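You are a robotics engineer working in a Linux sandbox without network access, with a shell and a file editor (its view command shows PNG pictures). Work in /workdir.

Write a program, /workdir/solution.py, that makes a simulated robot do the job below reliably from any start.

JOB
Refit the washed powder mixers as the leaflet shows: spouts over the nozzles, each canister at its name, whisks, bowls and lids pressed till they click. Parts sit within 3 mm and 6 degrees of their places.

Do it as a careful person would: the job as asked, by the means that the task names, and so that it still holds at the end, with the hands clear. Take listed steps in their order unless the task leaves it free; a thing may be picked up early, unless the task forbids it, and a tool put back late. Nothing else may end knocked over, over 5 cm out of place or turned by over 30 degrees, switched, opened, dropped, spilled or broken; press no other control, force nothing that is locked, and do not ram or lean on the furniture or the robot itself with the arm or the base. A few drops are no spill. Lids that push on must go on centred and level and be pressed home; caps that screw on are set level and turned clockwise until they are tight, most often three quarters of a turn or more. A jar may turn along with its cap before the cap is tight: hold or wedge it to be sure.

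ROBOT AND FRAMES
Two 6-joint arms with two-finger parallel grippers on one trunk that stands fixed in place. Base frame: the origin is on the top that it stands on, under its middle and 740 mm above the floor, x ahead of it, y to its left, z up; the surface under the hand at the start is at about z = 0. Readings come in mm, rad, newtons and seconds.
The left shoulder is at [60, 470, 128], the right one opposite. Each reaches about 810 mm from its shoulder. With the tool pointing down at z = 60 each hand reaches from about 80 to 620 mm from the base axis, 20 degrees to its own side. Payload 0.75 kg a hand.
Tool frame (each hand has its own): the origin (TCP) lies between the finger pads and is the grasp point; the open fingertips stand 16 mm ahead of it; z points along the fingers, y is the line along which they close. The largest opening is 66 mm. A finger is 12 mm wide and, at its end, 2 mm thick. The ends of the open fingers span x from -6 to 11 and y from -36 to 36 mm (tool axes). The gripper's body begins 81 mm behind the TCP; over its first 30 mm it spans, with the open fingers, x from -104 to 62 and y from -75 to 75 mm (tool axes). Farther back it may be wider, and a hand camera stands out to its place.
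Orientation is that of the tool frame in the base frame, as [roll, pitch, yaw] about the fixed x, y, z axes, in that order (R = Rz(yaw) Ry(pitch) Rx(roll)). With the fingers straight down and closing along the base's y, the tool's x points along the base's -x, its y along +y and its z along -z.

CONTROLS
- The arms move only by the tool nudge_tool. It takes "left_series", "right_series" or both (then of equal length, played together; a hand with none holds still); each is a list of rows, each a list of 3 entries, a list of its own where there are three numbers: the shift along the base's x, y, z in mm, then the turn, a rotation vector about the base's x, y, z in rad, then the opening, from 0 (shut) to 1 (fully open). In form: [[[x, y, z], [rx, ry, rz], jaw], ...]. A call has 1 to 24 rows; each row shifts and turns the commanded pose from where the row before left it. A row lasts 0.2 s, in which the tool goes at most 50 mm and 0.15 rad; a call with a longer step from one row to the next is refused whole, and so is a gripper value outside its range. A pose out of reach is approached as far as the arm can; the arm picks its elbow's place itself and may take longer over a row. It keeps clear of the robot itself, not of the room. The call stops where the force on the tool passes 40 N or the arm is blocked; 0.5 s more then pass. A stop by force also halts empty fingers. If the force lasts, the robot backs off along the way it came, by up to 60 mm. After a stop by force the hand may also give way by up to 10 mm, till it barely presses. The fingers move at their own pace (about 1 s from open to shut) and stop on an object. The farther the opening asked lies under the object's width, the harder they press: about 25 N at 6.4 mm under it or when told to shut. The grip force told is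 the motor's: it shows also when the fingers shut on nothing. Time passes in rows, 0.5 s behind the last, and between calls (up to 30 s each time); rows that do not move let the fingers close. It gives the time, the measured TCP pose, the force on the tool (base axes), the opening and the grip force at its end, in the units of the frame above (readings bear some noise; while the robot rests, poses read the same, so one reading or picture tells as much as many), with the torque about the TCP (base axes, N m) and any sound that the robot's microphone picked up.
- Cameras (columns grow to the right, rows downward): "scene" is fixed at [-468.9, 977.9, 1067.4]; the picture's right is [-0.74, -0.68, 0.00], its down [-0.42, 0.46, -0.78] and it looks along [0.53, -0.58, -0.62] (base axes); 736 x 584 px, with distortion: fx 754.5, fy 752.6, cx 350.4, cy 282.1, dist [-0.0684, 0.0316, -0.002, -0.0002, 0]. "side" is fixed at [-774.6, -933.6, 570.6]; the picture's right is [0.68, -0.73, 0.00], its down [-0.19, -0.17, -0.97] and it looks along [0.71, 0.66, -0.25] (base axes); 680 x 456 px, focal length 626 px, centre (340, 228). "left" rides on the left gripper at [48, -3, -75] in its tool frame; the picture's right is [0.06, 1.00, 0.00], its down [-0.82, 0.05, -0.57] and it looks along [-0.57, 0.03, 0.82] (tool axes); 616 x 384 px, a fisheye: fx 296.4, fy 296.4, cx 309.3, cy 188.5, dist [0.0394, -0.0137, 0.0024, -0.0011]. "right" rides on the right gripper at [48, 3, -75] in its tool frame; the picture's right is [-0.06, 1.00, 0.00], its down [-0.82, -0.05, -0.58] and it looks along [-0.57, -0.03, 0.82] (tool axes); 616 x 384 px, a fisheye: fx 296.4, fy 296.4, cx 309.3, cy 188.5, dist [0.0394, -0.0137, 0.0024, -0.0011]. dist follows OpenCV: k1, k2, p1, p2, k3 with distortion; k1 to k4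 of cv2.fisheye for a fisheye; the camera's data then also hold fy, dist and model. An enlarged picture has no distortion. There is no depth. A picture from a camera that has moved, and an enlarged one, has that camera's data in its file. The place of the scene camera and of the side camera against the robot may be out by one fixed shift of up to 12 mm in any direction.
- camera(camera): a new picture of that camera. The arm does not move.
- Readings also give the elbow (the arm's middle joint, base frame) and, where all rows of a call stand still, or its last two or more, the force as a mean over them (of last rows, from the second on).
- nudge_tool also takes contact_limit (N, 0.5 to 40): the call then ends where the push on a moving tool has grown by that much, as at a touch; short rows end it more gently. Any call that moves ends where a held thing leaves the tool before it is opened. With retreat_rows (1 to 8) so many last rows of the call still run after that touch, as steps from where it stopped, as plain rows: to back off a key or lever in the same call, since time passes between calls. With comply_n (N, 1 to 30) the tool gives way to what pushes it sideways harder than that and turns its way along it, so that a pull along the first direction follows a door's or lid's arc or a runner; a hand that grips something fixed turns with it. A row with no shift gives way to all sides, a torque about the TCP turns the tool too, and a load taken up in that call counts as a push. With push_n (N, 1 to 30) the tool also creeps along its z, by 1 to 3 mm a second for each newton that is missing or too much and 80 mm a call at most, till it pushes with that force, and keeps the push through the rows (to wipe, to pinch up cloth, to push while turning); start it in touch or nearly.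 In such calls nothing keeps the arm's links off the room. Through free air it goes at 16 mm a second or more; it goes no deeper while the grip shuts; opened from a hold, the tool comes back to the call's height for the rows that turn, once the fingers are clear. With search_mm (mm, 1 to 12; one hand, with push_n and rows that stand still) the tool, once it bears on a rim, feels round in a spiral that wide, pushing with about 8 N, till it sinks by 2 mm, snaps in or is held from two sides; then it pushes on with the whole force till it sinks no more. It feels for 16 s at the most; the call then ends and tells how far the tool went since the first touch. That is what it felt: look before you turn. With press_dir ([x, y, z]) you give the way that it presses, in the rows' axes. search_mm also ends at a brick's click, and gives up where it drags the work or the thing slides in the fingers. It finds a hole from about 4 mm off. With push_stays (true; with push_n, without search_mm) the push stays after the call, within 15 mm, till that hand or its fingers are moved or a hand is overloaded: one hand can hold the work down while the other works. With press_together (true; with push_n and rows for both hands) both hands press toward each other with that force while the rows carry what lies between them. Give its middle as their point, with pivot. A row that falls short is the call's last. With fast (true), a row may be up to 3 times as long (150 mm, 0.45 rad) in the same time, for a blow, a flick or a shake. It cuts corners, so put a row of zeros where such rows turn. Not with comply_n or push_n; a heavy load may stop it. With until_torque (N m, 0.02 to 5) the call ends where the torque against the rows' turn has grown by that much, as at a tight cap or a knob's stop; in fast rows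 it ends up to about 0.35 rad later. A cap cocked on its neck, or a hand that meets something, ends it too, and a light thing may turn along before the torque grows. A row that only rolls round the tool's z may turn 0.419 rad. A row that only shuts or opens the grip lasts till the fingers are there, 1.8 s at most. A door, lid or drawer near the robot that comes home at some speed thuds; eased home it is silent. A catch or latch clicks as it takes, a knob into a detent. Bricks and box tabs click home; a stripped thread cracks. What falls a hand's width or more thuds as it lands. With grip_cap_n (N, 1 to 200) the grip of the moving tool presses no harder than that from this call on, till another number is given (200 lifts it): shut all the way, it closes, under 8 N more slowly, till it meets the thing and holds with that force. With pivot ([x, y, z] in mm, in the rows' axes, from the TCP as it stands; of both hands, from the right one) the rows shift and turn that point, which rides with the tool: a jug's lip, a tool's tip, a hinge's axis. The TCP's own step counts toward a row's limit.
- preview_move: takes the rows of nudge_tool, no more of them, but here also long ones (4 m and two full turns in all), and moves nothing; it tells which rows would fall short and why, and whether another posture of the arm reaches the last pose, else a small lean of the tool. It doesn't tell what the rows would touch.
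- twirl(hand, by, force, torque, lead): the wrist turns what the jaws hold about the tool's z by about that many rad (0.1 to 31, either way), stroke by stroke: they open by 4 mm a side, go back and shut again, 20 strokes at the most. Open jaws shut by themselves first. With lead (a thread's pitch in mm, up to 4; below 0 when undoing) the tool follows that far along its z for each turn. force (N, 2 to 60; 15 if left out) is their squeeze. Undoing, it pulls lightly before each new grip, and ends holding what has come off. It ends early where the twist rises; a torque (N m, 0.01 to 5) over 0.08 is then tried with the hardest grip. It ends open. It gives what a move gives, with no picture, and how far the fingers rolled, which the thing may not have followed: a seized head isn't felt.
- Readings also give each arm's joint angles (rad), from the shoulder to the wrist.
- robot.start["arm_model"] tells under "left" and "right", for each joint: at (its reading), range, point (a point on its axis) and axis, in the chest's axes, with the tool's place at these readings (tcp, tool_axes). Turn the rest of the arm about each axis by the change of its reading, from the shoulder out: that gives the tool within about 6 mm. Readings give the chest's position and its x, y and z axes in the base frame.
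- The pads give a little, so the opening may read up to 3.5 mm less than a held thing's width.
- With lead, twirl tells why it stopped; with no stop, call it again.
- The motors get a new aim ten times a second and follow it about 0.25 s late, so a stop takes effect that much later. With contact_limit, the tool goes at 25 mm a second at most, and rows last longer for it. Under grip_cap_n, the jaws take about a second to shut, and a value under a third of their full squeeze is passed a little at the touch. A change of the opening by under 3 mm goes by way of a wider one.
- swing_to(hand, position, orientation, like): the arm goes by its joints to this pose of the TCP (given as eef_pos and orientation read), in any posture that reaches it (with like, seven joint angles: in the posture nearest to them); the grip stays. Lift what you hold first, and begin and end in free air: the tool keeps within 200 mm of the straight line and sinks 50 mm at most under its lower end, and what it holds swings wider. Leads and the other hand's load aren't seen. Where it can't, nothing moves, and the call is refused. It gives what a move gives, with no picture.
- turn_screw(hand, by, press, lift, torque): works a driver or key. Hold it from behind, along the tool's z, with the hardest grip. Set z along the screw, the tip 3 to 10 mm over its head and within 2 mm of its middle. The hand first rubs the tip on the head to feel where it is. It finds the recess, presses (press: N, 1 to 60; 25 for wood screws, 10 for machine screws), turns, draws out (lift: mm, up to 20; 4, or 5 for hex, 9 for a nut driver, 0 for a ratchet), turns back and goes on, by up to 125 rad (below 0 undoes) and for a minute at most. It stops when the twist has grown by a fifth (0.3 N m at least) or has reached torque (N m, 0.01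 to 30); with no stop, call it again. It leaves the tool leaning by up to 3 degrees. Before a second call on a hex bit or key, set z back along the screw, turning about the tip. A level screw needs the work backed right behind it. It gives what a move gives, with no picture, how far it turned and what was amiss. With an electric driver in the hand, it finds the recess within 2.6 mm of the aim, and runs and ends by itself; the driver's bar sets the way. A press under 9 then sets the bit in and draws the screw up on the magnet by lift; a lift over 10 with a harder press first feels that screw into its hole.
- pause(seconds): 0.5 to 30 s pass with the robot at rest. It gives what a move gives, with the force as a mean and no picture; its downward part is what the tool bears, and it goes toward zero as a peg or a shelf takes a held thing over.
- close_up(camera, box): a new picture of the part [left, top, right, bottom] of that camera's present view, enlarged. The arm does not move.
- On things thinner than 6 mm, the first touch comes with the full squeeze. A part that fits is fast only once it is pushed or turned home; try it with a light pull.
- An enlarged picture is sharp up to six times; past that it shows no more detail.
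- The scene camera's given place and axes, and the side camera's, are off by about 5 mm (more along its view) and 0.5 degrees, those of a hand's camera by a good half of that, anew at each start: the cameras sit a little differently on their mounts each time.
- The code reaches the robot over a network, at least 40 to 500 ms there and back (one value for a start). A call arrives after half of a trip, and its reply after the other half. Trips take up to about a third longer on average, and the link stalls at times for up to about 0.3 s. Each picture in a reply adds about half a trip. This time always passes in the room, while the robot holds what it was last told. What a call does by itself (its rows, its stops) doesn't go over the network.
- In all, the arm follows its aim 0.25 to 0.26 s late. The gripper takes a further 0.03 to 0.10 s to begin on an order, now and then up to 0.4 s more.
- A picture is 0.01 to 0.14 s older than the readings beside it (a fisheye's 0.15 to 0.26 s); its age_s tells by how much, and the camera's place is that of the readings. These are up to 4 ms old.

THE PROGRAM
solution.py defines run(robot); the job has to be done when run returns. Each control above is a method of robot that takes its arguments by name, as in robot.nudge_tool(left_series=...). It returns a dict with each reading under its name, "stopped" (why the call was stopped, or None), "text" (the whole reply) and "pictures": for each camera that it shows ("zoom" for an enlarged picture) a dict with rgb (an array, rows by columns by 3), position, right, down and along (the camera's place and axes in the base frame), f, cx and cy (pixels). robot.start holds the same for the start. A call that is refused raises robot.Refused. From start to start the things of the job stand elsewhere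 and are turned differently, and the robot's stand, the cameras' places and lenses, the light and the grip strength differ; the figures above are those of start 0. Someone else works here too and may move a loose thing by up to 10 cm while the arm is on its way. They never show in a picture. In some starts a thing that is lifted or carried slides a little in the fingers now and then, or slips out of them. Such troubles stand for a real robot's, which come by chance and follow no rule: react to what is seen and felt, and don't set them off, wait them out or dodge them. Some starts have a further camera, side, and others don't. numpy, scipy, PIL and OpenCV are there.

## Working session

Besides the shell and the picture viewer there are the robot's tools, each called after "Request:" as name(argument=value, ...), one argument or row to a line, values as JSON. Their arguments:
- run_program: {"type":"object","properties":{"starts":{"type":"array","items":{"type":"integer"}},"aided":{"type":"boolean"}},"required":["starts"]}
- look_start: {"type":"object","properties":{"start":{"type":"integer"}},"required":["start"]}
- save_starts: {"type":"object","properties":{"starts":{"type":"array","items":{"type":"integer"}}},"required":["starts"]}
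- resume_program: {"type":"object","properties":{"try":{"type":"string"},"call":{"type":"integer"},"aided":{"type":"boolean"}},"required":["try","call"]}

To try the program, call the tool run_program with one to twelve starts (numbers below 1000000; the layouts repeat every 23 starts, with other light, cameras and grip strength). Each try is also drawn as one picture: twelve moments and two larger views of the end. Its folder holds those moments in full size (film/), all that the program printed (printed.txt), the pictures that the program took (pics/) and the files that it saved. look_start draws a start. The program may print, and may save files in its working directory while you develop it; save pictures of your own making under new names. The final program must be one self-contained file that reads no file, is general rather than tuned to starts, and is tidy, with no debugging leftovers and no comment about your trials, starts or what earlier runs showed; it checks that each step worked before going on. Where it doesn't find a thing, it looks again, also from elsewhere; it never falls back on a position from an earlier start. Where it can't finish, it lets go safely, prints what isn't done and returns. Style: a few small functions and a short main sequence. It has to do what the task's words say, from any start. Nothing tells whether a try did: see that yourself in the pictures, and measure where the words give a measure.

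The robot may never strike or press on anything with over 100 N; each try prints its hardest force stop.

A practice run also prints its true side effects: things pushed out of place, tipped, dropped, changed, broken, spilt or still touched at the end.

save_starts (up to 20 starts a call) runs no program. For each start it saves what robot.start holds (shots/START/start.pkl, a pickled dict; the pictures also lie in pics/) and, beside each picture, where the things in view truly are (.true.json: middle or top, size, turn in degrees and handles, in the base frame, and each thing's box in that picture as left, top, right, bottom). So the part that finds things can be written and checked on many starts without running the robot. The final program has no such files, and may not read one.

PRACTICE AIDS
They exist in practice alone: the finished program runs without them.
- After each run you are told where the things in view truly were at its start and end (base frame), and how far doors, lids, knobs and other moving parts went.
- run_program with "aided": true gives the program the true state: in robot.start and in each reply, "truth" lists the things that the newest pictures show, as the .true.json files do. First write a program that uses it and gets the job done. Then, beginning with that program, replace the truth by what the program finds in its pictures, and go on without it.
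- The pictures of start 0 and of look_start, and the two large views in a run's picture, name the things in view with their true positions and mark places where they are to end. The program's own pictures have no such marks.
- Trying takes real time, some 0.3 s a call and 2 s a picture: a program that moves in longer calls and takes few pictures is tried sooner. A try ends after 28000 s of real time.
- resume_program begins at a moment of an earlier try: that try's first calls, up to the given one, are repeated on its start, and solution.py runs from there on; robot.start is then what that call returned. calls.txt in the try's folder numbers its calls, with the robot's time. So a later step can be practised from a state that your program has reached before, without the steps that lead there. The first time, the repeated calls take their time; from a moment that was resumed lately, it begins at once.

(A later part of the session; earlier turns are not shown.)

View /workdir/runs/031_start146/film.png

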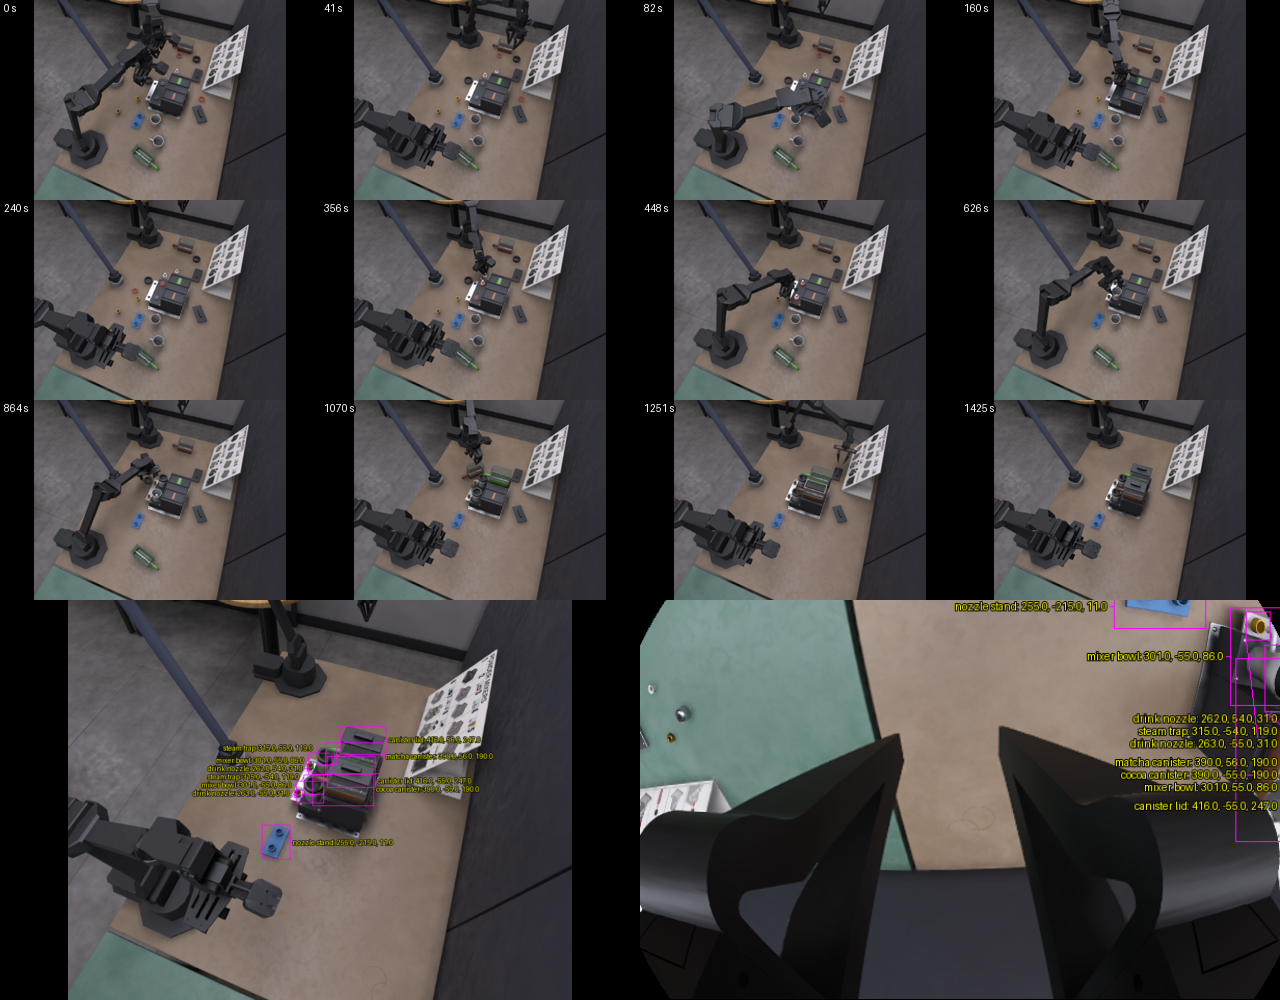

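Request:
run_program(
  starts=[152,153,154,155,156,157,158,159,160,161,162,163],
)

```text
start 152: the program ran to its end; ended at 938 s after 421 calls; force stops 0; side effects: none; picture: runs/032_start152/film.png
truly, at the start (base frame, mm): bowl seal middle [277.0, 226.0, 5.0], turned -173.0 degrees; drink nozzle middle [162.0, -64.0, 17.0], turned 9.0 degrees; steam trap middle [469.0, 388.0, 10.0], turned -93.0 degrees; matcha canister middle [194.0, -380.0, 50.0], turned -19.0 degrees; bowl seal middle [216.0, 254.0, 5.0], turned -176.0 degrees; drink nozzle middle [183.0, -257.0, 17.0], turned 13.0 degrees; steam trap middle [351.0, 383.0, 10.0], turned -108.0 degrees; cocoa canister middle [253.0, 416.0, 50.0], turned 175.0 degrees; whisk wheel middle [470.0, 15.0, 13.0], turned 124.0 degrees; mixer bowl middle [330.0, -115.0, 31.0], turned 103.0 degrees; canister lid middle [496.0, -123.0, 14.0], turned 0.0 degrees; whisk wheel middle [38.0, 203.0, 13.0], turned -145.0 degrees; mixer bowl middle [344.0, -251.0, 31.0], turned -83.0 degrees; canister lid middle [431.0, 227.0, 14.0], turned 98.0 degrees; nozzle stand middle [205.0, -165.0, 11.0], turned -90.0 degrees
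truly, at the end (base frame, mm): bowl seal middle [265.0, -5.0, 60.0], turned -170.0 degrees; drink nozzle middle [214.0, 105.0, 31.0], turned -89.0 degrees; steam trap middle [265.0, 105.0, 119.0], turned -78.0 degrees; matcha canister middle [340.0, 105.0, 190.0], turned -90.0 degrees; bowl seal middle [265.0, 105.0, 60.0], turned -100.0 degrees; drink nozzle middle [214.0, -6.0, 31.0], turned 118.0 degrees; steam trap middle [265.0, -4.0, 119.0], turned -95.0 degrees; cocoa canister middle [340.0, -5.0, 190.0], turned -90.0 degrees; whisk wheel middle [265.0, -5.0, 78.0], turned 136.0 degrees; mixer bowl middle [251.0, 105.0, 86.0], turned -88.0 degrees; canister lid middle [366.0, -5.0, 247.0], turned -90.0 degrees; whisk wheel middle [265.0, 105.0, 78.0], turned -45.0 degrees; mixer bowl middle [251.0, -5.0, 86.0], turned -90.0 degrees; canister lid middle [366.0, 105.0, 247.0], turned -90.0 degrees; mixer leaflet middle [631.0, 371.0, 133.0], turned -89.0 degrees

start 153: the program ran to its end; ended at 999 s after 419 calls; force stops 0; side effects: none; picture: runs/032_start153/film.png
truly, at the start (base frame, mm): bowl seal middle [371.0, 264.0, 5.0], turned 102.0 degrees; drink nozzle middle [181.0, -125.0, 17.0], turned 14.0 degrees; steam trap middle [516.0, -78.0, 10.0], turned 7.0 degrees; matcha canister middle [315.0, -469.0, 50.0], turned -112.0 degrees; bowl seal middle [134.0, 97.0, 5.0], turned 16.0 degrees; drink nozzle middle [152.0, -270.0, 17.0], turned -85.0 degrees; steam trap middle [265.0, 141.0, 10.0], turned 177.0 degrees; cocoa canister middle [198.0, 357.0, 50.0], turned 159.0 degrees; whisk wheel middle [470.0, 282.0, 13.0], turned -13.0 degrees; mixer bowl middle [298.0, -223.0, 31.0], turned 113.0 degrees; canister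 lid middle [473.0, -273.0, 14.0], turned 88.0 degrees; whisk wheel middle [457.0, 335.0, 13.0], turned 29.0 degrees; mixer bowl middle [303.0, -352.0, 31.0], turned -66.0 degrees; canister lid middle [422.0, 127.0, 14.0], turned 112.0 degrees; nozzle stand middle [205.0, -265.0, 11.0], turned -90.0 degrees; mixer leaflet middle [611.0, 245.0, 133.0], turned -91.0 degrees
truly, at the end (base frame, mm): bowl seal middle [265.0, 5.0, 60.0], turned 110.0 degrees; drink nozzle middle [214.0, 4.0, 31.0], turned 166.0 degrees; steam trap middle [264.0, -105.0, 119.0], turned 90.0 degrees; matcha canister middle [340.0, 6.0, 190.0], turned -90.0 degrees; bowl seal middle [265.0, -105.0, 60.0], turned -70.0 degrees; drink nozzle middle [214.0, -104.0, 31.0], turned 27.0 degrees; steam trap middle [265.0, 5.0, 119.0], turned -179.0 degrees; cocoa canister middle [341.0, -105.0, 190.0], turned -90.0 degrees; whisk wheel middle [265.0, -105.0, 78.0], turned -112.0 degrees; mixer bowl middle [251.0, 5.0, 86.0], turned -90.0 degrees; canister lid middle [368.0, -105.0, 247.0], turned 90.0 degrees; whisk wheel middle [266.0, 5.0, 79.0], turned 52.0 degrees; mixer bowl middle [251.0, -105.0, 86.0], turned -90.0 degrees; canister lid middle [366.0, 6.0, 247.0], turned 91.0 degrees; nozzle stand middle [205.0, -265.0, 11.0], turned -90.0 degrees; mixer leaflet middle [611.0, 245.0, 133.0], turned -91.0 degrees
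Trying again: the bowl is not where it was

start 154: the program ran to its end; ended at 1249 s after 522 calls; force stops 0; side effects: none; picture: runs/032_start154/film.png
truly, at the start (base frame, mm): bowl seal middle [405.0, 311.0, 5.0], turned 152.0 degrees; drink nozzle middle [242.0, -78.0, 10.0], turned 77.0 degrees; steam trap middle [572.0, 35.0, 10.0], turned 146.0 degrees; matcha canister middle [311.0, -376.0, 50.0], turned -1.0 degrees; bowl seal middle [198.0, 38.0, 5.0], turned -113.0 degrees; drink nozzle middle [233.0, -276.0, 10.0], turned -137.0 degrees; steam trap middle [104.0, 107.0, 10.0], turned 179.0 degrees; cocoa canister middle [302.0, 509.0, 50.0], turned 136.0 degrees; whisk wheel middle [416.0, 214.0, 13.0], turned 85.0 degrees; mixer bowl middle [347.0, -112.0, 31.0], turned -165.0 degrees; canister lid middle [565.0, -133.0, 14.0], turned -80.0 degrees; whisk wheel middle [283.0, 302.0, 13.0], turned 148.0 degrees; mixer bowl middle [429.0, -267.0, 31.0], turned -79.0 degrees; canister lid middle [471.0, 407.0, 14.0], turned 58.0 degrees; nozzle stand middle [224.0, -205.0, 11.0], turned -76.0 degrees
truly, at the end (base frame, mm): bowl seal middle [315.0, 105.0, 60.0], turned 172.0 degrees; drink nozzle middle [262.0, 104.0, 31.0], turned -127.0 degrees; steam trap middle [315.0, -4.0, 119.0], turned 131.0 degrees; matcha canister middle [390.0, 106.0, 190.0], turned -90.0 degrees; bowl seal middle [315.0, -5.0, 60.0], turned -79.0 degrees; drink nozzle middle [264.0, -6.0, 31.0], turned -13.0 degrees; steam trap middle [314.0, 105.0, 119.0], turned -109.0 degrees; cocoa canister middle [390.0, -5.0, 190.0], turned -90.0 degrees; whisk wheel middle [315.0, -5.0, 78.0], turned -137.0 degrees; mixer bowl middle [301.0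, 105.0, 86.0], turned -90.0 degrees; canister lid middle [417.0, -5.0, 247.0], turned -90.0 degrees; whisk wheel middle [316.0, 105.0, 79.0], turned 115.0 degrees; mixer bowl middle [301.0, -5.0, 86.0], turned -91.0 degrees; canister lid middle [416.0, 106.0, 247.0], turned 90.0 degrees; nozzle stand middle [224.0, -205.0, 11.0], turned -76.0 degrees
Trying again: the whisk is not where it was

start 155: the program ran to its end; ended at 1092 s after 439 calls; force stops 0; side effects: none; picture: runs/032_start155/film.png
truly, at the start (base frame, mm): bowl seal middle [171.0, -15.0, 5.0], turned 101.0 degrees; drink nozzle middle [141.0, -200.0, 17.0], turned -121.0 degrees; steam trap middle [160.0, 69.0, 10.0], turned -122.0 degrees; matcha canister middle [262.0, -547.0, 50.0], turned 102.0 degrees; bowl seal middle [98.0, -47.0, 5.0], turned -4.0 degrees; drink nozzle middle [189.0, -205.0, 17.0], turned 151.0 degrees; steam trap middle [316.0, 128.0, 10.0], turned 153.0 degrees; cocoa canister middle [159.0, 318.0, 50.0], turned -153.0 degrees; whisk wheel middle [410.0, 128.0, 13.0], turned -111.0 degrees; mixer bowl middle [301.0, -235.0, 31.0], turned -78.0 degrees; canister lid middle [527.0, -282.0, 14.0], turned -24.0 degrees; whisk wheel middle [229.0, 172.0, 13.0], turned 170.0 degrees; mixer bowl middle [254.0, -370.0, 31.0], turned -85.0 degrees; canister lid middle [376.0, 246.0, 14.0], turned -23.0 degrees; nozzle stand middle [205.0, -265.0, 11.0], turned -90.0 degrees
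truly, at the end (base frame, mm): bowl seal middle [265.0, 5.0, 60.0], turned 105.0 degrees; drink nozzle middle [213.0, 5.0, 31.0], turned -23.0 degrees; steam trap middle [265.0, -106.0, 119.0], turned 173.0 degrees; matcha canister middle [340.0, 6.0, 190.0], turned -90.0 degrees; bowl seal middle [265.0, -105.0, 60.0], turned -123.0 degrees; drink nozzle middle [214.0, -104.0, 31.0], turned -140.0 degrees; steam trap middle [265.0, 5.0, 119.0], turned 146.0 degrees; cocoa canister middle [340.0, -106.0, 190.0], turned -90.0 degrees; whisk wheel middle [265.0, -105.0, 79.0], turned -3.0 degrees; mixer bowl middle [251.0, 5.0, 86.0], turned -90.0 degrees; canister lid middle [366.0, -106.0, 247.0], turned -90.0 degrees; whisk wheel middle [265.0, 5.0, 78.0], turned -164.0 degrees; mixer bowl middle [251.0, -105.0, 86.0], turned -90.0 degrees; canister lid middle [366.0, 6.0, 247.0], turned 91.0 degrees; nozzle stand middle [205.0, -265.0, 11.0], turned -90.0 degrees; mixer leaflet middle [627.0, 261.0, 133.0], turned -93.0 degrees
Trying again: the nozzle is not where it was

start 156: the program ran to its end; ended at 1140 s after 475 calls; force stops 0; side effects: none; picture: runs/032_start156/film.png
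truly, at the start (base frame, mm): bowl seal middle [254.0, 173.0, 5.0], turned -82.0 degrees; drink nozzle middle [146.0, -76.0, 17.0], turned 165.0 degrees; steam trap middle [157.0, 150.0, 10.0], turned -66.0 degrees; matcha canister middle [364.0, -404.0, 50.0], turned 99.0 degrees; bowl seal middle [160.0, 252.0, 5.0], turned -82.0 degrees; drink nozzle middle [99.0, -188.0, 17.0], turned 63.0 degrees; steam trap middle [276.0, 298.0, 10.0], turned 32.0 degrees; cocoa canister middle [338.0, 458.0, 50.0], turned 141.0 degrees; whisk wheel middle [517.0, 342.0, 13.0], turned -60.0 degrees; mixer bowl middle [367.0, -192.0, 31.0], turned -76.0 degrees; canister lid middle [630.0, -118.0, 14.0], turned -75.0 degrees; whisk wheel middle [210.0, -79.0, 13.0], turned 39.0 degrees; mixer bowl middle [370.0, -298.0, 31.0], turned -93.0 degrees; canister lid middle [400.0, 265.0, 14.0], turned 122.0 degrees; nozzle stand middle [255.0, -215.0, 11.0], turned -90.0 degrees
truly, at the end (base frame, mm): bowl seal middle [315.0, -55.0, 60.0], turned 74.0 degrees; drink nozzle middle [262.0, 55.0, 31.0], turned -116.0 degrees; steam trap middle [315.0, -54.0, 119.0], turned -114.0 degrees; matcha canister middle [390.0, 55.0, 190.0], turned -90.0 degrees; bowl seal middle [315.0, 55.0, 60.0], turned -35.0 degrees; drink nozzle middle [264.0, -54.0, 31.0], turned 148.0 degrees; steam trap middle [315.0, 54.0, 119.0], turned 54.0 degrees; cocoa canister middle [391.0, -55.0, 190.0], turned -90.0 degrees; whisk wheel middle [316.0, 55.0, 79.0], turned -42.0 degrees; mixer bowl middle [301.0, 55.0, 86.0], turned -90.0 degrees; canister lid middle [417.0, -55.0, 247.0], turned -90.0 degrees; whisk wheel middle [315.0, -55.0, 78.0], turned -25.0 degrees; mixer bowl middle [301.0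, -55.0, 86.0], turned -90.0 degrees; canister lid middle [417.0, 55.0, 247.0], turned -90.0 degrees; nozzle stand middle [255.0, -215.0, 11.0], turned -90.0 degrees
Trying again: the hand does not get to its place

start 157: the program ran to its end; ended at 1221 s after 467 calls; force stops 0; side effects: none; picture: runs/032_start157/film.png
truly, at the start (base frame, mm): bowl seal middle [242.0, 168.0, 5.0], turned 76.0 degrees; drink nozzle middle [259.0, -115.0, 17.0], turned 79.0 degrees; steam trap middle [563.0, -14.0, 10.0], turned -157.0 degrees; matcha canister middle [362.0, -449.0, 50.0], turned 77.0 degrees; bowl seal middle [109.0, 232.0, 5.0], turned -132.0 degrees; drink nozzle middle [159.0, -159.0, 17.0], turned 47.0 degrees; steam trap middle [268.0, 271.0, 10.0], turned 24.0 degrees; cocoa canister middle [282.0, 463.0, 50.0], turned -46.0 degrees; whisk wheel middle [529.0, 126.0, 13.0], turned 144.0 degrees; mixer bowl middle [363.0, -196.0, 31.0], turned -82.0 degrees; canister lid middle [539.0, -224.0, 14.0], turned -34.0 degrees; whisk wheel middle [153.0, 103.0, 13.0], turned -8.0 degrees; mixer bowl middle [351.0, -302.0, 31.0], turned -166.0 degrees; canister lid middle [449.0, 368.0, 14.0], turned -160.0 degrees; nozzle stand middle [255.0, -215.0, 11.0], turned -90.0 degrees
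truly, at the end (base frame, mm): bowl seal middle [315.0, -55.0, 60.0], turned -127.0 degrees; drink nozzle middle [262.0, 56.0, 31.0], turned 26.0 degrees; steam trap middle [315.0, -55.0, 119.0], turned -122.0 degrees; matcha canister middle [390.0, 55.0, 190.0], turned -90.0 degrees; bowl seal middle [315.0, 55.0, 60.0], turned -56.0 degrees; drink nozzle middle [264.0, -54.0, 31.0], turned 138.0 degrees; steam trap middle [316.0, 56.0, 119.0], turned 45.0 degrees; cocoa canister middle [390.0, -55.0, 190.0], turned -90.0 degrees; whisk wheel middle [315.0, 55.0, 78.0], turned -112.0 degrees; mixer bowl middle [301.0, 55.0, 86.0], turned -90.0 degrees; canister lid middle [416.0, -55.0, 247.0], turned -90.0 degrees; whisk wheel middle [315.0, -55.0, 78.0], turned -96.0 degrees; mixer bowl middle [301.0, -55.0, 86.0], turned -90.0 degrees; canister lid middle [416.0, 55.0, 247.0], turned 90.0 degrees; nozzle stand middle [255.0, -215.0, 11.0], turned -90.0 degrees
Trying again: the matcha canister did not come up

start 158: the program ran to its end; ended at 1056 s after 454 calls; force stops 0; side effects: none; picture: runs/032_start158/film.png
truly, at the start (base frame, mm): bowl seal middle [113.0, 204.0, 5.0], turned 21.0 degrees; drink nozzle middle [176.0, -57.0, 17.0], turned -36.0 degrees; steam trap middle [209.0, 221.0, 10.0], turned 117.0 degrees; matcha canister middle [352.0, -393.0, 50.0], turned -49.0 degrees; bowl seal middle [136.0, 51.0, 5.0], turned -114.0 degrees; drink nozzle middle [223.0, -258.0, 25.0], turned 8.0 degrees; steam trap middle [268.0, 345.0, 10.0], turned -62.0 degrees; cocoa canister middle [409.0, 449.0, 50.0], turned 180.0 degrees; whisk wheel middle [468.0, 164.0, 13.0], turned -105.0 degrees; mixer bowl middle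 [332.0, -132.0, 31.0], turned 47.0 degrees; canister lid middle [568.0, -172.0, 14.0], turned -98.0 degrees; whisk wheel middle [305.0, 457.0, 13.0], turned 96.0 degrees; mixer bowl middle [328.0, -260.0, 31.0], turned -100.0 degrees; canister lid middle [421.0, 277.0, 14.0], turned 26.0 degrees; nozzle stand middle [201.0, -217.0, 11.0], turned -81.0 degrees
truly, at the end (base frame, mm): bowl seal middle [265.0, 105.0, 60.0], turned 86.0 degrees; drink nozzle middle [212.0, 106.0, 31.0], turned -142.0 degrees; steam trap middle [265.0, -5.0, 119.0], turned 143.0 degrees; matcha canister middle [341.0, 105.0, 190.0], turned -90.0 degrees; bowl seal middle [265.0, -5.0, 60.0], turned 171.0 degrees; drink nozzle middle [213.0, -6.0, 31.0], turned 132.0 degrees; steam trap middle [265.0, 105.0, 119.0], turned -53.0 degrees; cocoa canister middle [340.0, -5.0, 190.0], turned -90.0 degrees; whisk wheel middle [265.0, -5.0, 79.0], turned 18.0 degrees; mixer bowl middle [251.0, 105.0, 86.0], turned -90.0 degrees; canister lid middle [367.0, -5.0, 247.0], turned -90.0 degrees; whisk wheel middle [265.0, 105.0, 78.0], turned 99.0 degrees; mixer bowl middle [251.0, -5.0, 86.0], turned -91.0 degrees; canister lid middle [367.0, 105.0, 247.0], turned 90.0 degrees; mixer leaflet middle [621.0, 397.0, 133.0], turned -90.0 degrees; nozzle stand middle [201.0, -217.0, 11.0], turned -81.0 degrees

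start 159: the program ran to its end; ended at 1240 s after 524 calls; force stops 0; side effects: none; picture: runs/032_start159/film.png
truly, at the start (base frame, mm): bowl seal middle [82.0, -31.0, 5.0], turned 8.0 degrees; drink nozzle middle [156.0, -108.0, 17.0], turned 110.0 degrees; steam trap middle [22.0, 260.0, 10.0], turned -88.0 degrees; matcha canister middle [370.0, -370.0, 50.0], turned 87.0 degrees; bowl seal middle [143.0, 187.0, 5.0], turned 137.0 degrees; drink nozzle middle [74.0, -108.0, 17.0], turned -79.0 degrees; steam trap middle [536.0, 16.0, 10.0], turned -41.0 degrees; cocoa canister middle [412.0, 527.0, 50.0], turned -128.0 degrees; whisk wheel middle [153.0, 32.0, 13.0], turned -117.0 degrees; mixer bowl middle [319.0, -135.0, 31.0], turned 171.0 degrees; canister lid middle [464.0, -162.0, 14.0], turned -137.0 degrees; whisk wheel middle [481.0, 114.0, 13.0], turned 64.0 degrees; mixer bowl middle [302.0, -273.0, 31.0], turned -180.0 degrees; canister lid middle [443.0, 336.0, 14.0], turned -36.0 degrees; nozzle stand middle [205.0, -165.0, 11.0], turned -90.0 degrees; mixer leaflet middle [629.0, 395.0, 133.0], turned -90.0 degrees
truly, at the end (base frame, mm): bowl seal middle [265.0, -5.0, 60.0], turned -131.0 degrees; drink nozzle middle [213.0, 105.0, 31.0], turned -170.0 degrees; steam trap middle [265.0, 105.0, 119.0], turned 0.0 degrees; matcha canister middle [340.0, 105.0, 190.0], turned -90.0 degrees; bowl seal middle [265.0, 105.0, 60.0], turned -147.0 degrees; drink nozzle middle [213.0, -6.0, 31.0], turned 15.0 degrees; steam trap middle [264.0, -5.0, 119.0], turned 54.0 degrees; cocoa canister middle [340.0, -5.0, 190.0], turned -90.0 degrees; whisk wheel middle [266.0, -5.0, 79.0], turned 165.0 degrees; mixer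 bowl middle [251.0, 105.0, 86.0], turned -90.0 degrees; canister lid middle [366.0, -5.0, 247.0], turned 90.0 degrees; whisk wheel middle [265.0, 105.0, 78.0], turned 99.0 degrees; mixer bowl middle [251.0, -5.0, 86.0], turned -91.0 degrees; canister lid middle [366.0, 105.0, 247.0], turned -89.0 degrees; mixer leaflet middle [629.0, 395.0, 133.0], turned -90.0 degrees
Trying again: the whisk does not go home

start 160: the program ran to its end; ended at 1177 s after 505 calls; force stops 0; side effects: none; picture: runs/032_start160/film.png
truly, at the start (base frame, mm): bowl seal middle [326.0, 386.0, 5.0], turned 119.0 degrees; drink nozzle middle [200.0, -80.0, 17.0], turned -49.0 degrees; steam trap middle [319.0, 251.0, 10.0], turned -57.0 degrees; matcha canister middle [251.0, -369.0, 50.0], turned -62.0 degrees; bowl seal middle [122.0, 125.0, 5.0], turned 50.0 degrees; drink nozzle middle [142.0, -50.0, 25.0], turned 97.0 degrees; steam trap middle [503.0, 155.0, 10.0], turned -68.0 degrees; cocoa canister middle [311.0, 514.0, 50.0], turned -89.0 degrees; whisk wheel middle [143.0, 194.0, 13.0], turned 139.0 degrees; mixer bowl middle [381.0, -125.0, 31.0], turned -22.0 degrees; canister lid middle [556.0, 37.0, 14.0], turned 145.0 degrees; whisk wheel middle [137.0, 268.0, 13.0], turned -68.0 degrees; mixer bowl middle [265.0, -211.0, 31.0], turned -105.0 degrees; canister lid middle [441.0, 296.0, 14.0], turned 6.0 degrees; nozzle stand middle [124.0, -41.0, 11.0], turned -108.0 degrees
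truly, at the end (base frame, mm): bowl seal middle [265.0, 105.0, 60.0], turned 148.0 degrees; drink nozzle middle [214.0, -6.0, 31.0], turned 56.0 degrees; steam trap middle [265.0, 104.0, 119.0], turned -46.0 degrees; matcha canister middle [340.0, 105.0, 190.0], turned -90.0 degrees; bowl seal middle [265.0, -5.0, 60.0], turned 111.0 degrees; drink nozzle middle [214.0, 105.0, 31.0], turned 6.0 degrees; steam trap middle [266.0, -5.0, 119.0], turned 151.0 degrees; cocoa canister middle [341.0, -5.0, 190.0], turned -90.0 degrees; whisk wheel middle [265.0, -5.0, 79.0], turned -145.0 degrees; mixer bowl middle [251.0, 105.0, 86.0], turned -90.0 degrees; canister lid middle [367.0, -5.0, 247.0], turned 90.0 degrees; whisk wheel middle [265.0, 105.0, 78.0], turned -31.0 degrees; mixer bowl middle [251.0, -5.0, 86.0], turned -89.0 degrees; canister lid middle [366.0, 105.0, 247.0], turned 90.0 degrees; mixer leaflet middle [630.0, 427.0, 133.0], turned -90.0 degrees
Trying again: the hand was stopped on its way: stopped in row 12 (right hand): the held thing left the tool; the commanded pose is now the measured one

start 161: the program ran to its end; ended at 1251 s after 487 calls; force stops 0; side effects: none; picture: runs/032_start161/film.png
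truly, at the start (base frame, mm): bowl seal middle [394.0, 256.0, 5.0], turned -44.0 degrees; drink nozzle middle [77.0, -49.0, 17.0], turned -94.0 degrees; steam trap middle [176.0, 75.0, 10.0], turned 144.0 degrees; matcha canister middle [310.0, -400.0, 50.0], turned 59.0 degrees; bowl seal middle [230.0, 326.0, 5.0], turned -166.0 degrees; drink nozzle middle [246.0, -176.0, 25.0], turned -91.0 degrees; steam trap middle [56.0, 228.0, 10.0], turned 138.0 degrees; cocoa canister middle [353.0, 473.0, 50.0], turned 10.0 degrees; whisk wheel middle [246.0, 227.0, 13.0], turned 52.0 degrees; mixer bowl middle [351.0, -116.0, 31.0], turned 145.0 degrees; canister lid middle [523.0, -195.0, 14.0], turned 130.0 degrees; whisk wheel middle [523.0, 225.0, 13.0], turned 165.0 degrees; mixer bowl middle [366.0, -252.0, 31.0], turned -87.0 degrees; canister lid middle [465.0, 366.0, 14.0], turned -19.0 degrees; nozzle stand middle [246.0, -149.0, 11.0], turned -91.0 degrees
truly, at the end (base frame, mm): bowl seal middle [315.0, -5.0, 60.0], turned -13.0 degrees; drink nozzle middle [263.0, 105.0, 31.0], turned 37.0 degrees; steam trap middle [315.0, -6.0, 119.0], turned 91.0 degrees; matcha canister middle [390.0, 104.0, 190.0], turned -90.0 degrees; bowl seal middle [315.0, 105.0, 60.0], turned -147.0 degrees; drink nozzle middle [263.0, -5.0, 31.0], turned 42.0 degrees; steam trap middle [315.0, 105.0, 119.0], turned -150.0 degrees; cocoa canister middle [390.0, -5.0, 190.0], turned -90.0 degrees; whisk wheel middle [316.0, 105.0, 79.0], turned 103.0 degrees; mixer bowl middle [301.0, 105.0, 86.0], turned -90.0 degrees; canister lid middle [416.0, -5.0, 247.0], turned 90.0 degrees; whisk wheel middle [315.0, -5.0, 78.0], turned -161.0 degrees; mixer bowl middle [301.0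, -5.0, 86.0], turned -91.0 degrees; canister lid middle [416.0, 105.0, 247.0], turned 90.0 degrees; mixer leaflet middle [659.0, 390.0, 133.0], turned -90.0 degrees
Trying again: the nozzle is not where it was

start 162: the program ran to its end; ended at 1048 s after 456 calls; force stops 0; side effects: none; picture: runs/032_start162/film.png
truly, at the start (base frame, mm): bowl seal middle [294.0, 315.0, 5.0], turned -62.0 degrees; drink nozzle middle [327.0, -162.0, 21.0], turned -81.0 degrees; steam trap middle [515.0, 277.0, 10.0], turned 89.0 degrees; matcha canister middle [330.0, -487.0, 50.0], turned -122.0 degrees; bowl seal middle [436.0, 222.0, 5.0], turned 85.0 degrees; drink nozzle middle [235.0, -189.0, 25.0], turned -167.0 degrees; steam trap middle [64.0, 172.0, 10.0], turned 67.0 degrees; cocoa canister middle [442.0, 425.0, 50.0], turned -176.0 degrees; whisk wheel middle [324.0, 120.0, 13.0], turned -131.0 degrees; mixer bowl middle [366.0, -243.0, 31.0], turned -78.0 degrees; canister lid middle [574.0, -121.0, 14.0], turned -42.0 degrees; whisk wheel middle [552.0, 7.0, 13.0], turned 84.0 degrees; mixer bowl middle [345.0, -357.0, 31.0], turned -88.0 degrees; canister lid middle [535.0, 109.0, 14.0], turned -173.0 degrees; nozzle stand middle [213.0, -182.0, 11.0], turned -79.0 degrees; mixer leaflet middle [686.0, 276.0, 133.0], turned -90.0 degrees
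truly, at the end (base frame, mm): bowl seal middle [315.0, 5.0, 60.0], turned -25.0 degrees; drink nozzle middle [263.0, 6.0, 31.0], turned 178.0 degrees; steam trap middle [315.0, 6.0, 119.0], turned 87.0 degrees; matcha canister middle [390.0, 6.0, 190.0], turned -90.0 degrees; bowl seal middle [315.0, -105.0, 60.0], turned -142.0 degrees; drink nozzle middle [264.0, -106.0, 31.0], turned -50.0 degrees; steam trap middle [315.0, -105.0, 119.0], turned 6.0 degrees; cocoa canister middle [390.0, -105.0, 190.0], turned -90.0 degrees; whisk wheel middle [315.0, 5.0, 79.0], turned -118.0 degrees; mixer bowl middle [301.0, 5.0, 86.0], turned -90.0 degrees; canister lid middle [416.0, -105.0, 247.0], turned 90.0 degrees; whisk wheel middle [315.0, -105.0, 78.0], turned 165.0 degrees; mixer bowl middle [301.0, -105.0, 86.0], turned -90.0 degrees; canister lid middle [416.0, 5.0, 247.0], turned -90.0 degrees; nozzle stand middle [213.0, -182.0, 11.0], turned -79.0 degrees
Trying again: the hand was stopped: stopped in row 8 (left hand): the held thing left the tool; the commanded pose is now the measured one

start 163: the program ran to its end; ended at 1087 s after 458 calls; force stops 0; side effects: none; picture: runs/032_start163/film.png
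truly, at the start (base frame, mm): bowl seal middle [119.0, 31.0, 5.0], turned 50.0 degrees; drink nozzle middle [202.0, -65.0, 17.0], turned -50.0 degrees; steam trap middle [583.0, 99.0, 10.0], turned -92.0 degrees; matcha canister middle [263.0, -412.0, 50.0], turned -56.0 degrees; bowl seal middle [227.0, 317.0, 5.0], turned -112.0 degrees; drink nozzle middle [149.0, -200.0, 25.0], turned -99.0 degrees; steam trap middle [222.0, 411.0, 10.0], turned -175.0 degrees; cocoa canister middle [376.0, 432.0, 50.0], turned 59.0 degrees; whisk wheel middle [121.0, -64.0, 13.0], turned -37.0 degrees; mixer bowl middle [382.0, -111.0, 31.0], turned -11.0 degrees; canister lid middle [540.0, -137.0, 14.0], turned -9.0 degrees; whisk wheel middle [59.0, 306.0, 13.0], turned -174.0 degrees; mixer bowl middle [274.0, -158.0, 31.0], turned -131.0 degrees; canister lid middle [370.0, 246.0, 14.0], turned -2.0 degrees; nozzle stand middle [153.0, -174.0, 11.0], turned -99.0 degrees
truly, at the end (base frame, mm): bowl seal middle [265.0, -5.0, 60.0], turned -11.0 degrees; drink nozzle middle [212.0, 106.0, 31.0], turned 67.0 degrees; steam trap middle [266.0, -4.0, 119.0], turned -89.0 degrees; matcha canister middle [340.0, 105.0, 190.0], turned -90.0 degrees; bowl seal middle [265.0, 105.0, 60.0], turned -98.0 degrees; drink nozzle middle [214.0, -6.0, 31.0], turned -1.0 degrees; steam trap middle [265.0, 105.0, 119.0], turned -162.0 degrees; cocoa canister middle [340.0, -4.0, 190.0], turned -90.0 degrees; whisk wheel middle [265.0, -5.0, 79.0], turned -118.0 degrees; mixer bowl middle [251.0, 105.0, 86.0], turned -89.0 degrees; canister lid middle [366.0, -4.0, 247.0], turned 90.0 degrees; whisk wheel middle [265.0, 105.0, 78.0], turned 104.0 degrees; mixer bowl middle [251.0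, -5.0, 86.0], turned -90.0 degrees; canister lid middle [367.0, 105.0, 247.0], turned 91.0 degrees; mixer leaflet middle [622.0, 420.0, 133.0], turned -91.0 degrees
```

```bash
cd /workdir; cmp solution.py dev/final_v6.py && echo same
du -sh runs; df -h /workdir | tail -1
```

```text
same
23G	runs
/dev/vda        252G   28G   54G  34% /
```

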